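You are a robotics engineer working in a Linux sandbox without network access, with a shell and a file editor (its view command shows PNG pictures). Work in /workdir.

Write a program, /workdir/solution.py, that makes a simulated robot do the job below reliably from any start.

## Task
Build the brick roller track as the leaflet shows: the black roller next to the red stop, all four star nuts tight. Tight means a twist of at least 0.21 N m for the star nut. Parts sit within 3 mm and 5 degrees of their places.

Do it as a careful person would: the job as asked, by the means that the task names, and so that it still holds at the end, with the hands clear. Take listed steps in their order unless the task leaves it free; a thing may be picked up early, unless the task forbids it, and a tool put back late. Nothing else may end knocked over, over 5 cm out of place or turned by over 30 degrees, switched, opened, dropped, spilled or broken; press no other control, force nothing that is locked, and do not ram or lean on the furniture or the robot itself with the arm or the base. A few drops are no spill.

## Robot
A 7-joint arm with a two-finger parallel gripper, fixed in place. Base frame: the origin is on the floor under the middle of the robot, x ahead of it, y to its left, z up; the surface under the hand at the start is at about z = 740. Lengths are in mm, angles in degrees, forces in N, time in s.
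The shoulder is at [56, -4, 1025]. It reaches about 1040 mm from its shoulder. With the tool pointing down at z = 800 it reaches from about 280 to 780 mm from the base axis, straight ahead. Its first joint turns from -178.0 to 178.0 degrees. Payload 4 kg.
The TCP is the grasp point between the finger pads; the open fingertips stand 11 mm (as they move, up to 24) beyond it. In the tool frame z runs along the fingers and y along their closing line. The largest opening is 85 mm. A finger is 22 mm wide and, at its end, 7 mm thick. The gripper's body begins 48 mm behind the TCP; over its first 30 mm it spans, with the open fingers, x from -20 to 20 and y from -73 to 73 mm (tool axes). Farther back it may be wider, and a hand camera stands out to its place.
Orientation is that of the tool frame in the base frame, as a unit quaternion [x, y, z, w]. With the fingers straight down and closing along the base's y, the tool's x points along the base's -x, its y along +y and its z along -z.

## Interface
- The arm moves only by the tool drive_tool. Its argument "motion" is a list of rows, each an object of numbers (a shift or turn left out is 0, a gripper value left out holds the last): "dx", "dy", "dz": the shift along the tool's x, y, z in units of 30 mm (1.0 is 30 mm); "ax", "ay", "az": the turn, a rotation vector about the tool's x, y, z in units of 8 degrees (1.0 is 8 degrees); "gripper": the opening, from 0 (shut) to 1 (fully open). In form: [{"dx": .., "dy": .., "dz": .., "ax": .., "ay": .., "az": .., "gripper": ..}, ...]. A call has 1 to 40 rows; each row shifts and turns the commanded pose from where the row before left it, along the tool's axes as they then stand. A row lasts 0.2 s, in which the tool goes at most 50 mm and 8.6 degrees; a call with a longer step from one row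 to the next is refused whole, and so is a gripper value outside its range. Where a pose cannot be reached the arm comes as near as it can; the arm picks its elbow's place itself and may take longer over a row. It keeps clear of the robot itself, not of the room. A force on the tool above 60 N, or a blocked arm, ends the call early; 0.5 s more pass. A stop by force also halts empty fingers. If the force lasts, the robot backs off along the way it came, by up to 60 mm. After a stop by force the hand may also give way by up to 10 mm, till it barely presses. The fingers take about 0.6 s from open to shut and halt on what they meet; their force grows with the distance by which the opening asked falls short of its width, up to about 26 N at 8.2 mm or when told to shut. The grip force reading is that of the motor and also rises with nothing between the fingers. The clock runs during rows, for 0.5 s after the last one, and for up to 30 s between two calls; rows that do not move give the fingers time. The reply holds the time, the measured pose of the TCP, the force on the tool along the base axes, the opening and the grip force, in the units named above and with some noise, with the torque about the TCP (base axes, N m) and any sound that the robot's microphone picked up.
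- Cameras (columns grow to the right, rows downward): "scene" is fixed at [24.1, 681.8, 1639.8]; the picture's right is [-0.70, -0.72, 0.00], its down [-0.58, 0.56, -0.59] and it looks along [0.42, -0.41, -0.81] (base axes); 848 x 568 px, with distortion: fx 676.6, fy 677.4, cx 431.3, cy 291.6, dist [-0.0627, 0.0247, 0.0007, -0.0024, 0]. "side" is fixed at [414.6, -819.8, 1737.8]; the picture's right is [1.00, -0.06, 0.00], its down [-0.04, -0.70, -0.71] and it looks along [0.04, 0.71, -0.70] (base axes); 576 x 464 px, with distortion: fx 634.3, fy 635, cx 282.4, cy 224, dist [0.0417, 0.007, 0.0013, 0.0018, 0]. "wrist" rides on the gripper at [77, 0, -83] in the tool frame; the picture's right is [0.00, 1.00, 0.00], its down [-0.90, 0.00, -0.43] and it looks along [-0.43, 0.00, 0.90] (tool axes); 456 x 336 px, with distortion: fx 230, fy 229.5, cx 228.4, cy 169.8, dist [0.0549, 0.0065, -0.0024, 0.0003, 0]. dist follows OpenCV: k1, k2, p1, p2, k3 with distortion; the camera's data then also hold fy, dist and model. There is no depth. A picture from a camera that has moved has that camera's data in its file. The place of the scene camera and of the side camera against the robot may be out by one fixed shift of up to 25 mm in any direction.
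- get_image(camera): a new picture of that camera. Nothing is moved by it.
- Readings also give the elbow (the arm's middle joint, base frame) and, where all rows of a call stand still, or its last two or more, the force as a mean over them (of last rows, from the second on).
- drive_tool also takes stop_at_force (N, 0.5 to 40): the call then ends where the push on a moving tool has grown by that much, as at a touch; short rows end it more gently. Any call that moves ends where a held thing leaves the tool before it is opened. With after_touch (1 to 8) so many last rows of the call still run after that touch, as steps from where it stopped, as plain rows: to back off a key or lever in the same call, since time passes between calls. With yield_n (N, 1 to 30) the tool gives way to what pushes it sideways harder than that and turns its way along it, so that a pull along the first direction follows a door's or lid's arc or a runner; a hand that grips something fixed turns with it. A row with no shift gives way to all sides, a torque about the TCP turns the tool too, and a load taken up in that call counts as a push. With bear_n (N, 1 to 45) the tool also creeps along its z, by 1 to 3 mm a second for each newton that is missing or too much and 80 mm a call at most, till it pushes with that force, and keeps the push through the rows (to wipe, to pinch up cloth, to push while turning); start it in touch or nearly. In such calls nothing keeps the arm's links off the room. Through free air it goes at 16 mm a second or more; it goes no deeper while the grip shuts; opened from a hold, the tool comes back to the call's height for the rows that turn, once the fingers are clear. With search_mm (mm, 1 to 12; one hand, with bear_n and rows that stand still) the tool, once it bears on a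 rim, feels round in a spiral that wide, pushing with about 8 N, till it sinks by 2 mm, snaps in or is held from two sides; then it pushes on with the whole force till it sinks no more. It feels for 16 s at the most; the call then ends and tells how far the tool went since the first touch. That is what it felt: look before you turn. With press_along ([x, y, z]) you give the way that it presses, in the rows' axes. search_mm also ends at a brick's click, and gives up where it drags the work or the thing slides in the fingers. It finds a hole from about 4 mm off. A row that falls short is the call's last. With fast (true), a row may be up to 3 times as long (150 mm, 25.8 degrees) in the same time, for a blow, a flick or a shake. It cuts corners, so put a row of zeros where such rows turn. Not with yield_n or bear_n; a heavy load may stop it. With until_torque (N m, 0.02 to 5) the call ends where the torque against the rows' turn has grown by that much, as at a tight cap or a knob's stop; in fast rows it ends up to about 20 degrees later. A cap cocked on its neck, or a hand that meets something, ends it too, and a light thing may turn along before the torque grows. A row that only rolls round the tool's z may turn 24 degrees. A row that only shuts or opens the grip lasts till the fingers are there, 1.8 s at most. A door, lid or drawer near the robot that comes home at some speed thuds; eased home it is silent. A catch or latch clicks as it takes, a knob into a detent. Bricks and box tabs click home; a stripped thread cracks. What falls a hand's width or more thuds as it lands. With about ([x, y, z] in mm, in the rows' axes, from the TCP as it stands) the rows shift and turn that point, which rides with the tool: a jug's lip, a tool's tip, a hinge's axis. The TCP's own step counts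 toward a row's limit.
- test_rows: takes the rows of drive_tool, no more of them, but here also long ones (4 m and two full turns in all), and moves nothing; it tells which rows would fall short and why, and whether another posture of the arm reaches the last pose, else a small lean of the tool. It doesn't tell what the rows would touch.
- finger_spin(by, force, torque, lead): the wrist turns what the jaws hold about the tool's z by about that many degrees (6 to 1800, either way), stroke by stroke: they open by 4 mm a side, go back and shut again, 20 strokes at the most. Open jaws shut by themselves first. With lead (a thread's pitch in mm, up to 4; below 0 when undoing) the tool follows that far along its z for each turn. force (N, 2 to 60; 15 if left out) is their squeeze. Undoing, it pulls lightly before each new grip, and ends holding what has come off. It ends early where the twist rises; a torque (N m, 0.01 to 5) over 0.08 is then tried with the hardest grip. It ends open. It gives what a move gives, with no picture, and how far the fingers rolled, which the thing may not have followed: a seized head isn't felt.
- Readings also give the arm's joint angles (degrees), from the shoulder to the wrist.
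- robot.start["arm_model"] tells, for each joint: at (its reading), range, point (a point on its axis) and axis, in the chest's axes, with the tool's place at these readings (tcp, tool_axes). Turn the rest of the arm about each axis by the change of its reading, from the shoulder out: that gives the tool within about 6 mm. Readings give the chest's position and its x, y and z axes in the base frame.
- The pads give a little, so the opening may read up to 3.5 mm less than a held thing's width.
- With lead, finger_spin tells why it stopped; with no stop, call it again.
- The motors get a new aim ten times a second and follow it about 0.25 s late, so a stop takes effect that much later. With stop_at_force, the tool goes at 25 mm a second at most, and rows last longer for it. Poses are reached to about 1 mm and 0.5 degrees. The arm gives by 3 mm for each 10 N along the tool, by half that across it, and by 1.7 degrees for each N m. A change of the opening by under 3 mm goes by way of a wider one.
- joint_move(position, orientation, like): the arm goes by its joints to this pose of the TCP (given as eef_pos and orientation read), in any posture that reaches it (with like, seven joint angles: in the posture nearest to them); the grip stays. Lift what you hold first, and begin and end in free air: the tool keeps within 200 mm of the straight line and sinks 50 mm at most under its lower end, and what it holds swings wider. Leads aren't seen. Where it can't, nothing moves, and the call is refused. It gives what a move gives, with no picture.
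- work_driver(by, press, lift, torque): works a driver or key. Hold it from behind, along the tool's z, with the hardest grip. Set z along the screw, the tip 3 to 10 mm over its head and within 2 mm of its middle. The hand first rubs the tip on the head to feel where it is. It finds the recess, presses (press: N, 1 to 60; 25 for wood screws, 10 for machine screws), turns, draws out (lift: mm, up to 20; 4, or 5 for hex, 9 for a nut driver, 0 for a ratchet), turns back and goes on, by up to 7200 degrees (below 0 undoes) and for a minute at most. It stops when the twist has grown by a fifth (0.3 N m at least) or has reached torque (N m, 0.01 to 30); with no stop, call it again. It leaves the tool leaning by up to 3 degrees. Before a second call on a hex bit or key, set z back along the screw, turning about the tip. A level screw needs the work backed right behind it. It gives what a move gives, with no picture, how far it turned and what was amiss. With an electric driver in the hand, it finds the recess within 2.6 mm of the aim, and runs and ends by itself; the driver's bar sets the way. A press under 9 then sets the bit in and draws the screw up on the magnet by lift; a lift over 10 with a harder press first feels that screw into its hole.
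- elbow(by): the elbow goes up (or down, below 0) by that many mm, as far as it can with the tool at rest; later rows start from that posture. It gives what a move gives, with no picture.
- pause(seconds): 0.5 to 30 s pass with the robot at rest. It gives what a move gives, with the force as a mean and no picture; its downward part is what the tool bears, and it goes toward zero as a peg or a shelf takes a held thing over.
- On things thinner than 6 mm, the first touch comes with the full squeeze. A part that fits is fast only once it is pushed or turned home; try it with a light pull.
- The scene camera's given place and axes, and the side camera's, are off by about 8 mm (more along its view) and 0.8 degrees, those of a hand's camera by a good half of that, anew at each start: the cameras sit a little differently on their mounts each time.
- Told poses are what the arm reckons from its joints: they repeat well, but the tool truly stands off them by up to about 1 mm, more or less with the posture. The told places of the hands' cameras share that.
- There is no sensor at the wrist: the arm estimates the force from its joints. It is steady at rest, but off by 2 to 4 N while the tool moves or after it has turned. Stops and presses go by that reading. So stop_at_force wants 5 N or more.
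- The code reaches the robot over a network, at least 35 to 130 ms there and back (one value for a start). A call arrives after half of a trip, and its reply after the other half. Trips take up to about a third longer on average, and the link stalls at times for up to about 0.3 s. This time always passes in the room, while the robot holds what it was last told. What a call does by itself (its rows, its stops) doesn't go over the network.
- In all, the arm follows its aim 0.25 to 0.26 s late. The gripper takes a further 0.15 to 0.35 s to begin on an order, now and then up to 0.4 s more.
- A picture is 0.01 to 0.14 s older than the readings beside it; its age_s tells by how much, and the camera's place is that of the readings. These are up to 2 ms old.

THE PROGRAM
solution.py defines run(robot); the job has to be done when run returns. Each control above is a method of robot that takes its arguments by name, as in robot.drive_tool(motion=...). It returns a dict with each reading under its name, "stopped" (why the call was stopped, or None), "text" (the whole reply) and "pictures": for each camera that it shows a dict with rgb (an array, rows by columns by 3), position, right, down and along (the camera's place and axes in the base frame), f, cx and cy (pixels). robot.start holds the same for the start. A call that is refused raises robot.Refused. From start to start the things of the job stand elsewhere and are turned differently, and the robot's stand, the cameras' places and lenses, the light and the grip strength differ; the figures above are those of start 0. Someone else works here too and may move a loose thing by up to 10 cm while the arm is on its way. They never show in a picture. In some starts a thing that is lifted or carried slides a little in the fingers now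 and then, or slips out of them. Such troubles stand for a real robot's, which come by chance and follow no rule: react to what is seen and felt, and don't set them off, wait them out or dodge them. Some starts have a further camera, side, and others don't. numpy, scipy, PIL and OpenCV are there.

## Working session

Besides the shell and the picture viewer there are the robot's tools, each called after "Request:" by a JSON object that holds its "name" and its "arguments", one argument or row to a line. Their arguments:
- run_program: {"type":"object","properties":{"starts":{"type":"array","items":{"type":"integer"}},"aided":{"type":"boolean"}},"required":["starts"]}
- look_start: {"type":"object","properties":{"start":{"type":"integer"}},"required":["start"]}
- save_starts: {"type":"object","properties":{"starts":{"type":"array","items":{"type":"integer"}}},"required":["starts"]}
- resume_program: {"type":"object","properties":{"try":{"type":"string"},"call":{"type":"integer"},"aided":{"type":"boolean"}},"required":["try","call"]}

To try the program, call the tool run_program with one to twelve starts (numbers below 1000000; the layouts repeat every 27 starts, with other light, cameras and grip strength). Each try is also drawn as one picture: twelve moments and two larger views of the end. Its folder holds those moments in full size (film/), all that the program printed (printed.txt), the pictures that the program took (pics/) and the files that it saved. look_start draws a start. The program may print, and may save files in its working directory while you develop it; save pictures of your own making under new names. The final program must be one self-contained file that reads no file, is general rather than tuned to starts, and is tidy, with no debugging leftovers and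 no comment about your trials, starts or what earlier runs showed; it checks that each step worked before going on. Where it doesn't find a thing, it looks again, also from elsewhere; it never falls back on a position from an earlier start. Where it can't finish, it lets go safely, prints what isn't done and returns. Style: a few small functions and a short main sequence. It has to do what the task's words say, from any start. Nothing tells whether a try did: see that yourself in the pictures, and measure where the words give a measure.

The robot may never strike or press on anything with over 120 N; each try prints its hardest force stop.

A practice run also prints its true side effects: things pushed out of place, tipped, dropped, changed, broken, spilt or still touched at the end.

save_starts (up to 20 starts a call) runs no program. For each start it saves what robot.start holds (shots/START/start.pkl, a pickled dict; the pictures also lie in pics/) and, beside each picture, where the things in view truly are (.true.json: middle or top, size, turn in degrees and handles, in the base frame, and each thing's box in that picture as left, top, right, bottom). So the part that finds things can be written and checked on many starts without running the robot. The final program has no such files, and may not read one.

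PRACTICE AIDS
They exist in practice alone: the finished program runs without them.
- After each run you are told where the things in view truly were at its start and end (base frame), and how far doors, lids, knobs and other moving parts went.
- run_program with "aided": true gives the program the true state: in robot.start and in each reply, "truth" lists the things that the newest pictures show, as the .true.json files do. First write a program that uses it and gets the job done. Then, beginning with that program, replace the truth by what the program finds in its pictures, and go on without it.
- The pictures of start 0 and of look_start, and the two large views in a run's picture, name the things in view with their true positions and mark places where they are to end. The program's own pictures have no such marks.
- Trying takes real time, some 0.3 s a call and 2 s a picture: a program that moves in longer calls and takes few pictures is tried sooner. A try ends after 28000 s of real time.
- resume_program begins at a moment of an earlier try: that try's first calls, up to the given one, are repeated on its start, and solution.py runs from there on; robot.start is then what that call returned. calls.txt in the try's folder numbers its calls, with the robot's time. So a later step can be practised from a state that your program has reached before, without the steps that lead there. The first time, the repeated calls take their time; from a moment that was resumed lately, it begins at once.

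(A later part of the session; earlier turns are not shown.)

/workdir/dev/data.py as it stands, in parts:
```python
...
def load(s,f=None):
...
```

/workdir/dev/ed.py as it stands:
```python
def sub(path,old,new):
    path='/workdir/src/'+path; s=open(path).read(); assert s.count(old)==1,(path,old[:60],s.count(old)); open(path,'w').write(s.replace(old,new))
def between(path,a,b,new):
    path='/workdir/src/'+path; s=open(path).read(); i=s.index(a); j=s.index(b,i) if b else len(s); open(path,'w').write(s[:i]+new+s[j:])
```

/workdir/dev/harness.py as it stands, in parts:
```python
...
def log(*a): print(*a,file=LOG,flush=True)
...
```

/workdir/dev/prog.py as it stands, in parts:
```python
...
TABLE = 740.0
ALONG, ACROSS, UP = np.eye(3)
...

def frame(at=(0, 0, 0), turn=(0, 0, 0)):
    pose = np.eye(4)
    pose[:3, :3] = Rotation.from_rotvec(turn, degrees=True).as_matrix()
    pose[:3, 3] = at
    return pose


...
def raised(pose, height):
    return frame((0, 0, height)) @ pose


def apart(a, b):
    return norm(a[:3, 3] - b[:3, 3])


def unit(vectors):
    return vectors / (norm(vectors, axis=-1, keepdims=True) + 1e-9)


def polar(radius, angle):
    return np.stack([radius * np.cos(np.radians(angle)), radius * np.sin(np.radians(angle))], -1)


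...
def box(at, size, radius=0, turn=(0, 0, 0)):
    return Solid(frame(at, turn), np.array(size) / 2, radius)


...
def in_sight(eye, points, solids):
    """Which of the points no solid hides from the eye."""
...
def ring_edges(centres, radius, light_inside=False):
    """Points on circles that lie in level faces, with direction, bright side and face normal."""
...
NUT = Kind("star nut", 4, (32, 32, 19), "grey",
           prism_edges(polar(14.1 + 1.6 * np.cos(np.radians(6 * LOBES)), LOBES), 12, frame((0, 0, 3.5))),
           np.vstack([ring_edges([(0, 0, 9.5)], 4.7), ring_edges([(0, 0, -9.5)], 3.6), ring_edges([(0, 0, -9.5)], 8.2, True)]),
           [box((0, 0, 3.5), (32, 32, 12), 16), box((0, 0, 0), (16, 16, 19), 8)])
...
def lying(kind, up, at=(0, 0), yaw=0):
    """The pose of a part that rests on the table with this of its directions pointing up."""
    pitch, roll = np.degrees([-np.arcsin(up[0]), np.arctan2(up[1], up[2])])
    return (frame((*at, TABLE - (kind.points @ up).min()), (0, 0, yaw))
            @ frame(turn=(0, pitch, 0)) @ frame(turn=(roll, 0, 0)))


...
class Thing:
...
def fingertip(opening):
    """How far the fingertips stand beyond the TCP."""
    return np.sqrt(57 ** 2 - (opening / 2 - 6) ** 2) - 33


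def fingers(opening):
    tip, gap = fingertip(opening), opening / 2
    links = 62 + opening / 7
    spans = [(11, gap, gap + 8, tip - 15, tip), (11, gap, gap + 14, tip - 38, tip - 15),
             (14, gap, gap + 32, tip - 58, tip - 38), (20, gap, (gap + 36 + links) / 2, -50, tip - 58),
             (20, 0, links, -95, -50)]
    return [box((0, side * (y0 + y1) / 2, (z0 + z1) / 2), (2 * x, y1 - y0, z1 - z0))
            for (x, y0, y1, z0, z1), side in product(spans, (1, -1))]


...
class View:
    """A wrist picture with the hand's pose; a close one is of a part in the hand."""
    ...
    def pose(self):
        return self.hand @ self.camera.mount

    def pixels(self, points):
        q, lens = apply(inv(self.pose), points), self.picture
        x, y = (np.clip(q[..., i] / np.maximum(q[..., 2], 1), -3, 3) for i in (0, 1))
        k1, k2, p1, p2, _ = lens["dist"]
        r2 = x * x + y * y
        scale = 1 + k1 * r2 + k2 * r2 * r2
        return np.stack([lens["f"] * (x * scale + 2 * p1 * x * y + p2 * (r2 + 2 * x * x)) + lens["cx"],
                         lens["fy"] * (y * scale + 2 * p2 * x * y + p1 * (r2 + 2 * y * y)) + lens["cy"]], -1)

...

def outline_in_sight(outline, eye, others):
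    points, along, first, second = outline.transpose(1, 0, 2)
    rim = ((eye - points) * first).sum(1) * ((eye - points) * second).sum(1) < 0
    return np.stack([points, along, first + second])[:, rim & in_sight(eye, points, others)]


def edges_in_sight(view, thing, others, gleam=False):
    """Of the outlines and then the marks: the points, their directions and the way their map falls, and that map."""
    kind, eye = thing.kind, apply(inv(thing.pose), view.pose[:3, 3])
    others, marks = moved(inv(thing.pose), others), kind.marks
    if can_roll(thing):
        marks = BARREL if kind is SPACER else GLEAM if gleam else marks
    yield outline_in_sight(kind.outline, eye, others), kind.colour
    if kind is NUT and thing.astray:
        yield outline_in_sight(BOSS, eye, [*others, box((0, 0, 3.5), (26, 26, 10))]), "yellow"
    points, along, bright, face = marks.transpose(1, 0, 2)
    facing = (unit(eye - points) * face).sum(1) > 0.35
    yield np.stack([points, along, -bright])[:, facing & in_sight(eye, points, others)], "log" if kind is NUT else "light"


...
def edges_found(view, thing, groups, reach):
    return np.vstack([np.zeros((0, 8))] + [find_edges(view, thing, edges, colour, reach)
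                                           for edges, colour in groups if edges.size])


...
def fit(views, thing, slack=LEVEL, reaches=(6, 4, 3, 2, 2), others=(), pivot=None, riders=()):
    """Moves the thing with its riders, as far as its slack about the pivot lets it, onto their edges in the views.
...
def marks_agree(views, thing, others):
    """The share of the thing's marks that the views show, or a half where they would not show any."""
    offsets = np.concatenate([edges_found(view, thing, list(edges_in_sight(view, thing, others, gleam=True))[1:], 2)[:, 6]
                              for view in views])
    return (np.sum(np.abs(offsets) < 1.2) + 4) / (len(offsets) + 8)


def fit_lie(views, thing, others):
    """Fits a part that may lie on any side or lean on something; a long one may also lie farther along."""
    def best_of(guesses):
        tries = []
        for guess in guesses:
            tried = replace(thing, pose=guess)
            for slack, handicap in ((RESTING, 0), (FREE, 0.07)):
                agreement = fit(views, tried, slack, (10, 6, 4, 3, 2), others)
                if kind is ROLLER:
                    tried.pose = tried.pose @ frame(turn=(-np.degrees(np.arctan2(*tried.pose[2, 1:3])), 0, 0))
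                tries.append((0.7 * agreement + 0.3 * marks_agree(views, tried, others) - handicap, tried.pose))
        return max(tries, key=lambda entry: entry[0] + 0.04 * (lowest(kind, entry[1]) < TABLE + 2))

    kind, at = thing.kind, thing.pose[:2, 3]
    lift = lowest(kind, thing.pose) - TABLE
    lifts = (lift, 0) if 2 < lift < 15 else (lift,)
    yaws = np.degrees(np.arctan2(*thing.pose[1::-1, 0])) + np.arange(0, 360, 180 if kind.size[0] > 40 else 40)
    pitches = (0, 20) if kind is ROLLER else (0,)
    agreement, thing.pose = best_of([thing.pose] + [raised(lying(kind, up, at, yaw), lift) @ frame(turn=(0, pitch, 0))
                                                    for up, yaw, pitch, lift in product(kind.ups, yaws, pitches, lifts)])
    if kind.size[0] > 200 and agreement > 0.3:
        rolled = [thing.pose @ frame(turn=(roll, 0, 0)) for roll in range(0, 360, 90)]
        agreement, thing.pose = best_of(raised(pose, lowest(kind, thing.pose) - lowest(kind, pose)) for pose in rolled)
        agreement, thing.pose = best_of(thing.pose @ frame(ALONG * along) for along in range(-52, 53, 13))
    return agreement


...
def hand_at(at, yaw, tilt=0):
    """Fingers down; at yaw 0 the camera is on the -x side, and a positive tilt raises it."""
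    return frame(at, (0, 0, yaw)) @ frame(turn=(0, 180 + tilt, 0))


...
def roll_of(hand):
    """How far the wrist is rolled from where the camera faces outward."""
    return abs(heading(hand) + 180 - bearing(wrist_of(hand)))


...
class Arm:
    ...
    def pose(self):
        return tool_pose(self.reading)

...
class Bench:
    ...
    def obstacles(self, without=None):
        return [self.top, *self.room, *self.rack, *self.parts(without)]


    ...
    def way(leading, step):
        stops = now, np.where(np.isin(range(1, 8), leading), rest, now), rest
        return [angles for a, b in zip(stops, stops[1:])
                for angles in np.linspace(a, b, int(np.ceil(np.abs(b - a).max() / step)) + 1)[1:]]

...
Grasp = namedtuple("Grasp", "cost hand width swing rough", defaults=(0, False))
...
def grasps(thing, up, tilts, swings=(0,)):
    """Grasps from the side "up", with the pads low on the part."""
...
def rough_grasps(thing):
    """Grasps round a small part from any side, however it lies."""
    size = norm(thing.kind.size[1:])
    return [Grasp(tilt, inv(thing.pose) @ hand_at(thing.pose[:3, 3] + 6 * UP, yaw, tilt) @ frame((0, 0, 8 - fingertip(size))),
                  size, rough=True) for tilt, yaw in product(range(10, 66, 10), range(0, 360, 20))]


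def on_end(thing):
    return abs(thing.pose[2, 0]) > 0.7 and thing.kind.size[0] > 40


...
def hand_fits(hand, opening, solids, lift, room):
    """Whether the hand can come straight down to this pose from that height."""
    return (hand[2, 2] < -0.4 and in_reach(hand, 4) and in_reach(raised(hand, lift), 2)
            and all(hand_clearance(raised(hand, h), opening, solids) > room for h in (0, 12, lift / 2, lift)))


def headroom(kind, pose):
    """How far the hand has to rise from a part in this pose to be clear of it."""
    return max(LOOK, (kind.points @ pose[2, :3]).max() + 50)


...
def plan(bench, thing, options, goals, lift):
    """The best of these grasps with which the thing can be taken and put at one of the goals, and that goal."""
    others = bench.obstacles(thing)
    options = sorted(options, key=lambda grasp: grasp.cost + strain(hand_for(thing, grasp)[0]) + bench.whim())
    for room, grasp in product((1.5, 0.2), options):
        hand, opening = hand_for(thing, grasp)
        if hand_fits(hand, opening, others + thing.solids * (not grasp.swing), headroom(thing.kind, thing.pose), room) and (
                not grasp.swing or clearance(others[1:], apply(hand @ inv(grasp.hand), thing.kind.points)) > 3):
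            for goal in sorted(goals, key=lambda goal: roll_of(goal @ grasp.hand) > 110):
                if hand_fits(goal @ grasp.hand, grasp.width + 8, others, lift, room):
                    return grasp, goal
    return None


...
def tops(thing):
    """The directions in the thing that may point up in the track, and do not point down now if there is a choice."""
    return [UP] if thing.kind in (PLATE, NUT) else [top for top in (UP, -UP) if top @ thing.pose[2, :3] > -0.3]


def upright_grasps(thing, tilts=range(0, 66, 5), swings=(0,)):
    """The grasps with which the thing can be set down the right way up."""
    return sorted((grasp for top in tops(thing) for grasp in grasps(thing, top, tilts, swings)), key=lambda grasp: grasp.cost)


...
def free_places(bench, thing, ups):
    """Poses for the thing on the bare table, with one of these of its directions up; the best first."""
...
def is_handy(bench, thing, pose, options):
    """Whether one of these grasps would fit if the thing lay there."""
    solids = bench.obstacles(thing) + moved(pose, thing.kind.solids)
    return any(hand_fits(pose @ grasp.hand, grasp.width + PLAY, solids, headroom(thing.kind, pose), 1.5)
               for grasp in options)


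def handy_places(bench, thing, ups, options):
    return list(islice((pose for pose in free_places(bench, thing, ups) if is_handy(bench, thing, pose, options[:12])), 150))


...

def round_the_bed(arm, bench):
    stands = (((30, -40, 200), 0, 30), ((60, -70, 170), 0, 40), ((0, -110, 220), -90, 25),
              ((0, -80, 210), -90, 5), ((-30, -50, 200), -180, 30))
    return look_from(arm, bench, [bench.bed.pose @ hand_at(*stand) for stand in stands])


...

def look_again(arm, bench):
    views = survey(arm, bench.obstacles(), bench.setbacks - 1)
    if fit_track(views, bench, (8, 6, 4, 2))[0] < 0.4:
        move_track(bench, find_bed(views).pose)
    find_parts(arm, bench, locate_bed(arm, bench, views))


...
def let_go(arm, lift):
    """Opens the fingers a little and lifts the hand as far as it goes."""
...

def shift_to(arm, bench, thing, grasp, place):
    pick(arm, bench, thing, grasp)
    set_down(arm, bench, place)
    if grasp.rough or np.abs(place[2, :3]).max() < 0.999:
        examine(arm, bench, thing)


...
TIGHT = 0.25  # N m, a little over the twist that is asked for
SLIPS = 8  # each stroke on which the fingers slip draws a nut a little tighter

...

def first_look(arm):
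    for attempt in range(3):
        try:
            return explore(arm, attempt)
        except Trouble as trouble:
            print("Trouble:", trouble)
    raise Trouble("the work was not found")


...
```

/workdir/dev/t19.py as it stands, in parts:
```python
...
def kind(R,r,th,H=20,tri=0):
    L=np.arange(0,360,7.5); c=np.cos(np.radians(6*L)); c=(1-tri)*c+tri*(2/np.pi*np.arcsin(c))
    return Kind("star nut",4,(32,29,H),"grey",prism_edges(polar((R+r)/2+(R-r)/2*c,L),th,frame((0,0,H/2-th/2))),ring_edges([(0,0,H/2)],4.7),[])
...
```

```bash
cd /workdir/dev; sed -i 's/^SLIPS = 8 /SLIPS = 10 /' ../src/p6_nuts.py; cat ed.py; cd ../src; awk 'length>120{print FILENAME":"FNR":"$0}' p*.py; cd ../dev; sh build.sh; python3 - <<'E'
import ast,re
src=open('prog.py').read(); t=ast.parse(src)
names=[n.name for n in ast.walk(t) if isinstance(n,(ast.FunctionDef,ast.ClassDef))]+[x.id for n in t.body if isinstance(n,ast.Assign) for tg in n.targets for x in ast.walk(tg) if isinstance(x,ast.Name)]+[a.asname or a.name for n in t.body if isinstance(n,(ast.Import,ast.ImportFrom)) for a in n.names]
print('unused',[n for n in set(names) if len(re.findall(r'\b'+n+r'\b',src))<2])
print('nodoc',[(n.name,n.end_lineno-n.lineno) for n in ast.walk(t) if isinstance(n,ast.FunctionDef) and not ast.get_docstring(n) and n.end_lineno-n.lineno>2])
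E
```

```text
def sub(path,old,new):
    path='/workdir/src/'+path; s=open(path).read(); assert s.count(old)==1,(path,old[:60],s.count(old)); open(path,'w').write(s.replace(old,new))
def between(path,a,b,new):
    path='/workdir/src/'+path; s=open(path).read(); i=s.index(a); j=s.index(b,i) if b else len(s); open(path,'w').write(s[:i]+new+s[j:])
p1_geometry.py:218:BARREL = np.array([(np.r_[polar(9, angle), z], np.r_[polar(1, angle + 90), 0], -np.sign(z) * UP, np.r_[polar(1, angle), 0])
p1_geometry.py:223:           np.vstack([ring_edges([(0, 0, 9.5)], 4.7), ring_edges([(0, 0, -9.5)], 3.6), ring_edges([(0, 0, -9.5)], 8.2, True)]),
p2_vision.py:29:        ahead = np.dstack([*np.meshgrid(np.linspace(480, 780, 40), np.linspace(-250, 650, 90)), np.full((90, 40), TABLE)])
p2_vision.py:78:                             grey=grey, white=ramp(light, 0.9, 1.6) * greyish, wood=wood, other=1 - wood, light=light, log=np.log(self.rgb[..., 1] + 6),
p2_vision.py:107:    yield np.stack([points, along, -bright])[:, facing & in_sight(eye, points, others)], "log" if kind is NUT else "light"
p2_vision.py:234:    offsets = np.concatenate([edges_found(view, thing, list(edges_in_sight(view, thing, others, gleam=True))[1:], 2)[:, 6]
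p2_vision.py:258:                                                    for up, yaw, pitch, lift in product(kind.ups, yaws, pitches, lifts)])
p4_plan.py:90:# The hand's pose in the part's frame; a swing is a turn that closing gives the part, and a rough grasp may turn it any way.
p4_plan.py:133:    return [Grasp(tilt, inv(thing.pose) @ hand_at(thing.pose[:3, 3] + 6 * UP, yaw, tilt) @ frame((0, 0, 8 - fingertip(size))),
p4_plan.py:170:        if hand_fits(hand, opening, others + thing.solids * (not grasp.swing), headroom(thing.kind, thing.pose), room) and (
p4_plan.py:192:    return sorted((grasp for top in tops(thing) for grasp in grasps(thing, top, tilts, swings)), key=lambda grasp: grasp.cost)
p4_plan.py:201:    crowding = sum(max(0, 500 - apart(pose, other.pose)) for other in bench.loose if other.astray and other is not thing)
p4_plan.py:224:    return list(islice((pose for pose in free_places(bench, thing, ups) if is_handy(bench, thing, pose, options[:12])), 150))
p4_plan.py:241:        yield upright_grasps(thing, swings=swings), handy_places(bench, thing, tops(thing), upright_grasps(thing, [10])), 30
p4_plan.py:295:            if roll_of(hand) < 110 and all(hand_fits(frame(share * way) @ hand, 0, others, 40, 2) for share in (0, 0.5, 1)):
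p5_work.py:225:    bench.rack = [box((x, y, TABLE), (128, 260, 6))] + [box((x + side, y, TABLE + 10), (8, 260, 20)) for side in (60, -60)]
p5_work.py:280:        if fit([view], seen, (1, 0.5, 3, 0, 2, 0.3), (10, 6, 4, 2, 2), pivot=arm.pose @ pads) > max(0.4, as_kept + 0.15):
p7_main.py:30:    let_go(arm, max([60] + [headroom(thing.kind, thing.pose) for thing in bench.loose if apart(thing.pose, arm.pose) < 99]))
unused []
nodoc [('frame', 4), ('fingers', 7), ('outline_in_sight', 3), ('turned', 3), ('round_the_bed', 3), ('look_again', 4), ('shift_to', 4), ('count_seated', 3), ('first_look', 6), ('run', 12), ('__init__', 4), ('__init__', 4), ('pixels', 7), ('best_of', 9), ('__init__', 4), ('call', 4), ('__init__', 4), ('way', 3)]
```

```bash
cd /workdir/dev; cat > e.py <<'E'
from ed import *
between('p1_geometry.py','BARREL = ','LOBES =','''BARREL = np.array([(9 * out + z * UP, np.cross(UP, out), -np.sign(z) * UP, out)  # the marks of a spacer on its side
                   for out, z in product(np.c_[polar(1, np.arange(0, 360, 10)), np.zeros(36)], (10, -10))])
''')
sub('p1_geometry.py','''ring_edges([(0, 0, -9.5)], 3.6), ring_edges([(0, 0, -9.5)], 8.2, True)]),''','''ring_edges([(0, 0, -9.5)], 3.6),
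                      ring_edges([(0, 0, -9.5)], 8.2, True)]),''')
sub('p1_geometry.py','''def frame(at=(0, 0, 0), turn=(0, 0, 0)):
''','''def frame(at=(0, 0, 0), turn=(0, 0, 0)):
    """The pose at this place, turned by this rotation vector."""
''')
sub('p1_geometry.py','''def fingers(opening):
''','''def fingers(opening):
    """The fingers and their links as solids in the tool's frame."""
''')
sub('p2_vision.py','''        ahead = np.dstack([*np.meshgrid(np.linspace(480, 780, 40), np.linspace(-250, 650, 90)), np.full((90, 40), TABLE)])
''','''        ahead = np.dstack(np.meshgrid(np.linspace(480, 780, 40), np.linspace(-250, 650, 90), [TABLE]))
''')
sub('p2_vision.py','''wood=wood, other=1 - wood, light=light, log=np.log(self.rgb[..., 1] + 6),
''','''wood=wood, other=1 - wood,
                             light=light, log=np.log(self.rgb[..., 1] + 6),
''')
sub('p2_vision.py','''    def pixels(self, points):
''','''    def pixels(self, points):
        """Where these points of the base frame show in the picture."""
''')
sub('p2_vision.py','''def outline_in_sight(outline, eye, others):
''','''def outline_in_sight(outline, eye, others):
    """The edges that make up a part's silhouette for the eye, as far as the others do not hide them."""
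''')
sub('p2_vision.py','''    facing = (unit(eye - points) * face).sum(1) > 0.35
    yield np.stack([points, along, -bright])[:, facing & in_sight(eye, points, others)], "log" if kind is NUT else "light"
''','''    seen = ((unit(eye - points) * face).sum(1) > 0.35) & in_sight(eye, points, others)
    yield np.stack([points, along, -bright])[:, seen], "log" if kind is NUT else "light"
''')
between('p2_vision.py','    offsets = np.concatenate([edges_found(view, thing, list(','    return (np.sum(','''    marks = [(view, list(edges_in_sight(view, thing, others, gleam=True))[1:]) for view in views]
    offsets = np.concatenate([edges_found(view, thing, groups, 2)[:, 6] for view, groups in marks])
''')
between('p2_vision.py','    agreement, thing.pose = best_of([thing.pose] + [raised','    if kind.size[0] > 200','''    lies = [raised(lying(kind, up, at, yaw), lift) @ frame(turn=(0, pitch, 0))
            for up, yaw, pitch, lift in product(kind.ups, yaws, pitches, lifts)]
    agreement, thing.pose = best_of([thing.pose, *lies])
''')
sub('p4_plan.py','''# The hand's pose in the part's frame; a swing is a turn that closing gives the part, and a rough grasp may turn it any way.
''','''# A grasp's hand is the hand's pose in the part's frame. Its swing is the turn that closing the fingers gives the part;
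# a rough grasp may turn the part any way.
''')
between('p4_plan.py','    size = norm(thing.kind.size[1:])','def on_end','''    size, at = norm(thing.kind.size[1:]), thing.pose[:3, 3] + 6 * UP
    pads = frame((0, 0, 8 - fingertip(size)))
    return [Grasp(tilt, inv(thing.pose) @ hand_at(at, yaw, tilt) @ pads, size, rough=True)
            for tilt, yaw in product(range(10, 66, 10), range(0, 360, 20))]


''')
sub('p4_plan.py','''    others = bench.obstacles(thing)
    options = sorted(options''','''    others, height = bench.obstacles(thing), headroom(thing.kind, thing.pose)
    options = sorted(options''')
sub('p4_plan.py','''(not grasp.swing), headroom(thing.kind, thing.pose), room) and (''','''(not grasp.swing), height, room) and (''')
sub('p4_plan.py','''    return sorted((grasp for top in tops(thing) for grasp in grasps(thing, top, tilts, swings)), key=lambda grasp: grasp.cost)
''','''    found = [grasp for top in tops(thing) for grasp in grasps(thing, top, tilts, swings)]
    return sorted(found, key=lambda grasp: grasp.cost)
''')
sub('p4_plan.py','''    crowding = sum(max(0, 500 - apart(pose, other.pose)) for other in bench.loose if other.astray and other is not thing)
''','''    crowding = sum(max(0, 500 - apart(pose, t.pose)) for t in bench.loose if t.astray and t is not thing)
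''')
sub('p4_plan.py','''    return list(islice((pose for pose in free_places(bench, thing, ups) if is_handy(bench, thing, pose, options[:12])), 150))
''','''    places = (pose for pose in free_places(bench, thing, ups) if is_handy(bench, thing, pose, options[:12]))
    return list(islice(places, 150))
''')
sub('p4_plan.py','''        yield upright_grasps(thing, swings=swings), handy_places(bench, thing, tops(thing), upright_grasps(thing, [10])), 30
''','''        places = handy_places(bench, thing, tops(thing), upright_grasps(thing, [10]))
        yield upright_grasps(thing, swings=swings), places, 30
''')
sub('p4_plan.py','''            if roll_of(hand) < 110 and all(hand_fits(frame(share * way) @ hand, 0, others, 40, 2) for share in (0, 0.5, 1)):
''','''            if roll_of(hand) < 110 and all(hand_fits(frame(k * way) @ hand, 0, others, 40, 2) for k in (0, 0.5, 1)):
''')
sub('p5_work.py','''    bench.rack = [box((x, y, TABLE), (128, 260, 6))] + [box((x + side, y, TABLE + 10), (8, 260, 20)) for side in (60, -60)]
''','''    bench.rack = [box((x, y, TABLE), (128, 260, 6)),
                  *(box((x + side, y, TABLE + 10), (8, 260, 20)) for side in (60, -60))]
''')
sub('p5_work.py','''        if fit([view], seen, (1, 0.5, 3, 0, 2, 0.3), (10, 6, 4, 2, 2), pivot=arm.pose @ pads) > max(0.4, as_kept + 0.15):
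''','''        as_slid = fit([view], seen, (1, 0.5, 3, 0, 2, 0.3), (10, 6, 4, 2, 2), pivot=arm.pose @ pads)
        if as_slid > max(0.4, as_kept + 0.15):
''')
sub('p5_work.py','''def round_the_bed(arm, bench):
''','''def round_the_bed(arm, bench):
    """Pictures of the bed from several sides."""
''')
sub('p5_work.py','''def look_again(arm, bench):
''','''def look_again(arm, bench):
    """Surveys the table anew, for the bed and for the parts that are no longer where they were."""
''')
sub('p5_work.py','''def shift_to(arm, bench, thing, grasp, place):
''','''def shift_to(arm, bench, thing, grasp, place):
    """Moves the thing to another place on the table, and looks at it again if it may have tipped there."""
''')
sub('p7_main.py','''    let_go(arm, max([60] + [headroom(thing.kind, thing.pose) for thing in bench.loose if apart(thing.pose, arm.pose) < 99]))
''','''    let_go(arm, max([60] + [headroom(t.kind, t.pose) for t in bench.loose if apart(t.pose, arm.pose) < 99]))
''')
sub('p7_main.py','''def first_look(arm):
''','''def first_look(arm):
    """Finds the work, looking from elsewhere if it has to."""
''')
E
python3 e.py; cp prog.py prog_old.py; sh build.sh; awk 'length>120' prog.py; python3 - <<'E'
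import prog,prog_old,numpy as np
print(np.abs(prog.BARREL-prog_old.BARREL).max(), np.abs(prog.NUT.marks-prog_old.NUT.marks).max())
a=np.dstack([*np.meshgrid(np.linspace(480, 780, 40), np.linspace(-250, 650, 90)), np.full((90, 40), 740.)]); b=np.dstack(np.meshgrid(np.linspace(480, 780, 40), np.linspace(-250, 650, 90), [740.])); print(a.shape,b.shape,np.abs(a-b).max())
import pickle
D=pickle.load(open('/workdir/runs/043_start62/rec.pkl','rb'))
R=[r for r in D['rec'] if 858<r['n']<=867][:4]
for m in (prog,prog_old):
    V=[m.View(D['camera'],r['pic'],r['hand'],min(85,r['width'])) for r in R]
    t=m.Thing(m.NUT,m.frame((610,-18,752)),astray=True); print(m.fit_lie(V,t,[]),t.pose[:3,3],len(m.rough_grasps(t)),m.rough_grasps(t)[7].hand[:3,3])
E
timeout 200 python3 dry.py 8 2>&1 | tail -3; rm prog_old.py; cp prog.py ../solution.py; rm -rf src_052; cp -r ../src src_052
```

```text
7.216449660063518e-16 0.0
(90, 40, 3) (90, 40, 3) 0.0
0.667480458572173 [609.26059706 -18.59847889 752.26782127] 108 [15.42772061  4.87610813 12.62623515]
0.667480458572173 [609.26059706 -18.59847889 752.26782127] 108 [15.42772061  4.87610813 12.62623515]
8  4s pl10 pl10 st10 ro10 ro10 ro10 ro10 ro10 ba10 ba40s8 ->[477, 432, 745] ba35 sp10 sp10 sp10 sp10 ra10 ra45 nu10 T10 nu20 T10 nu10 T10 nu10 T10
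```

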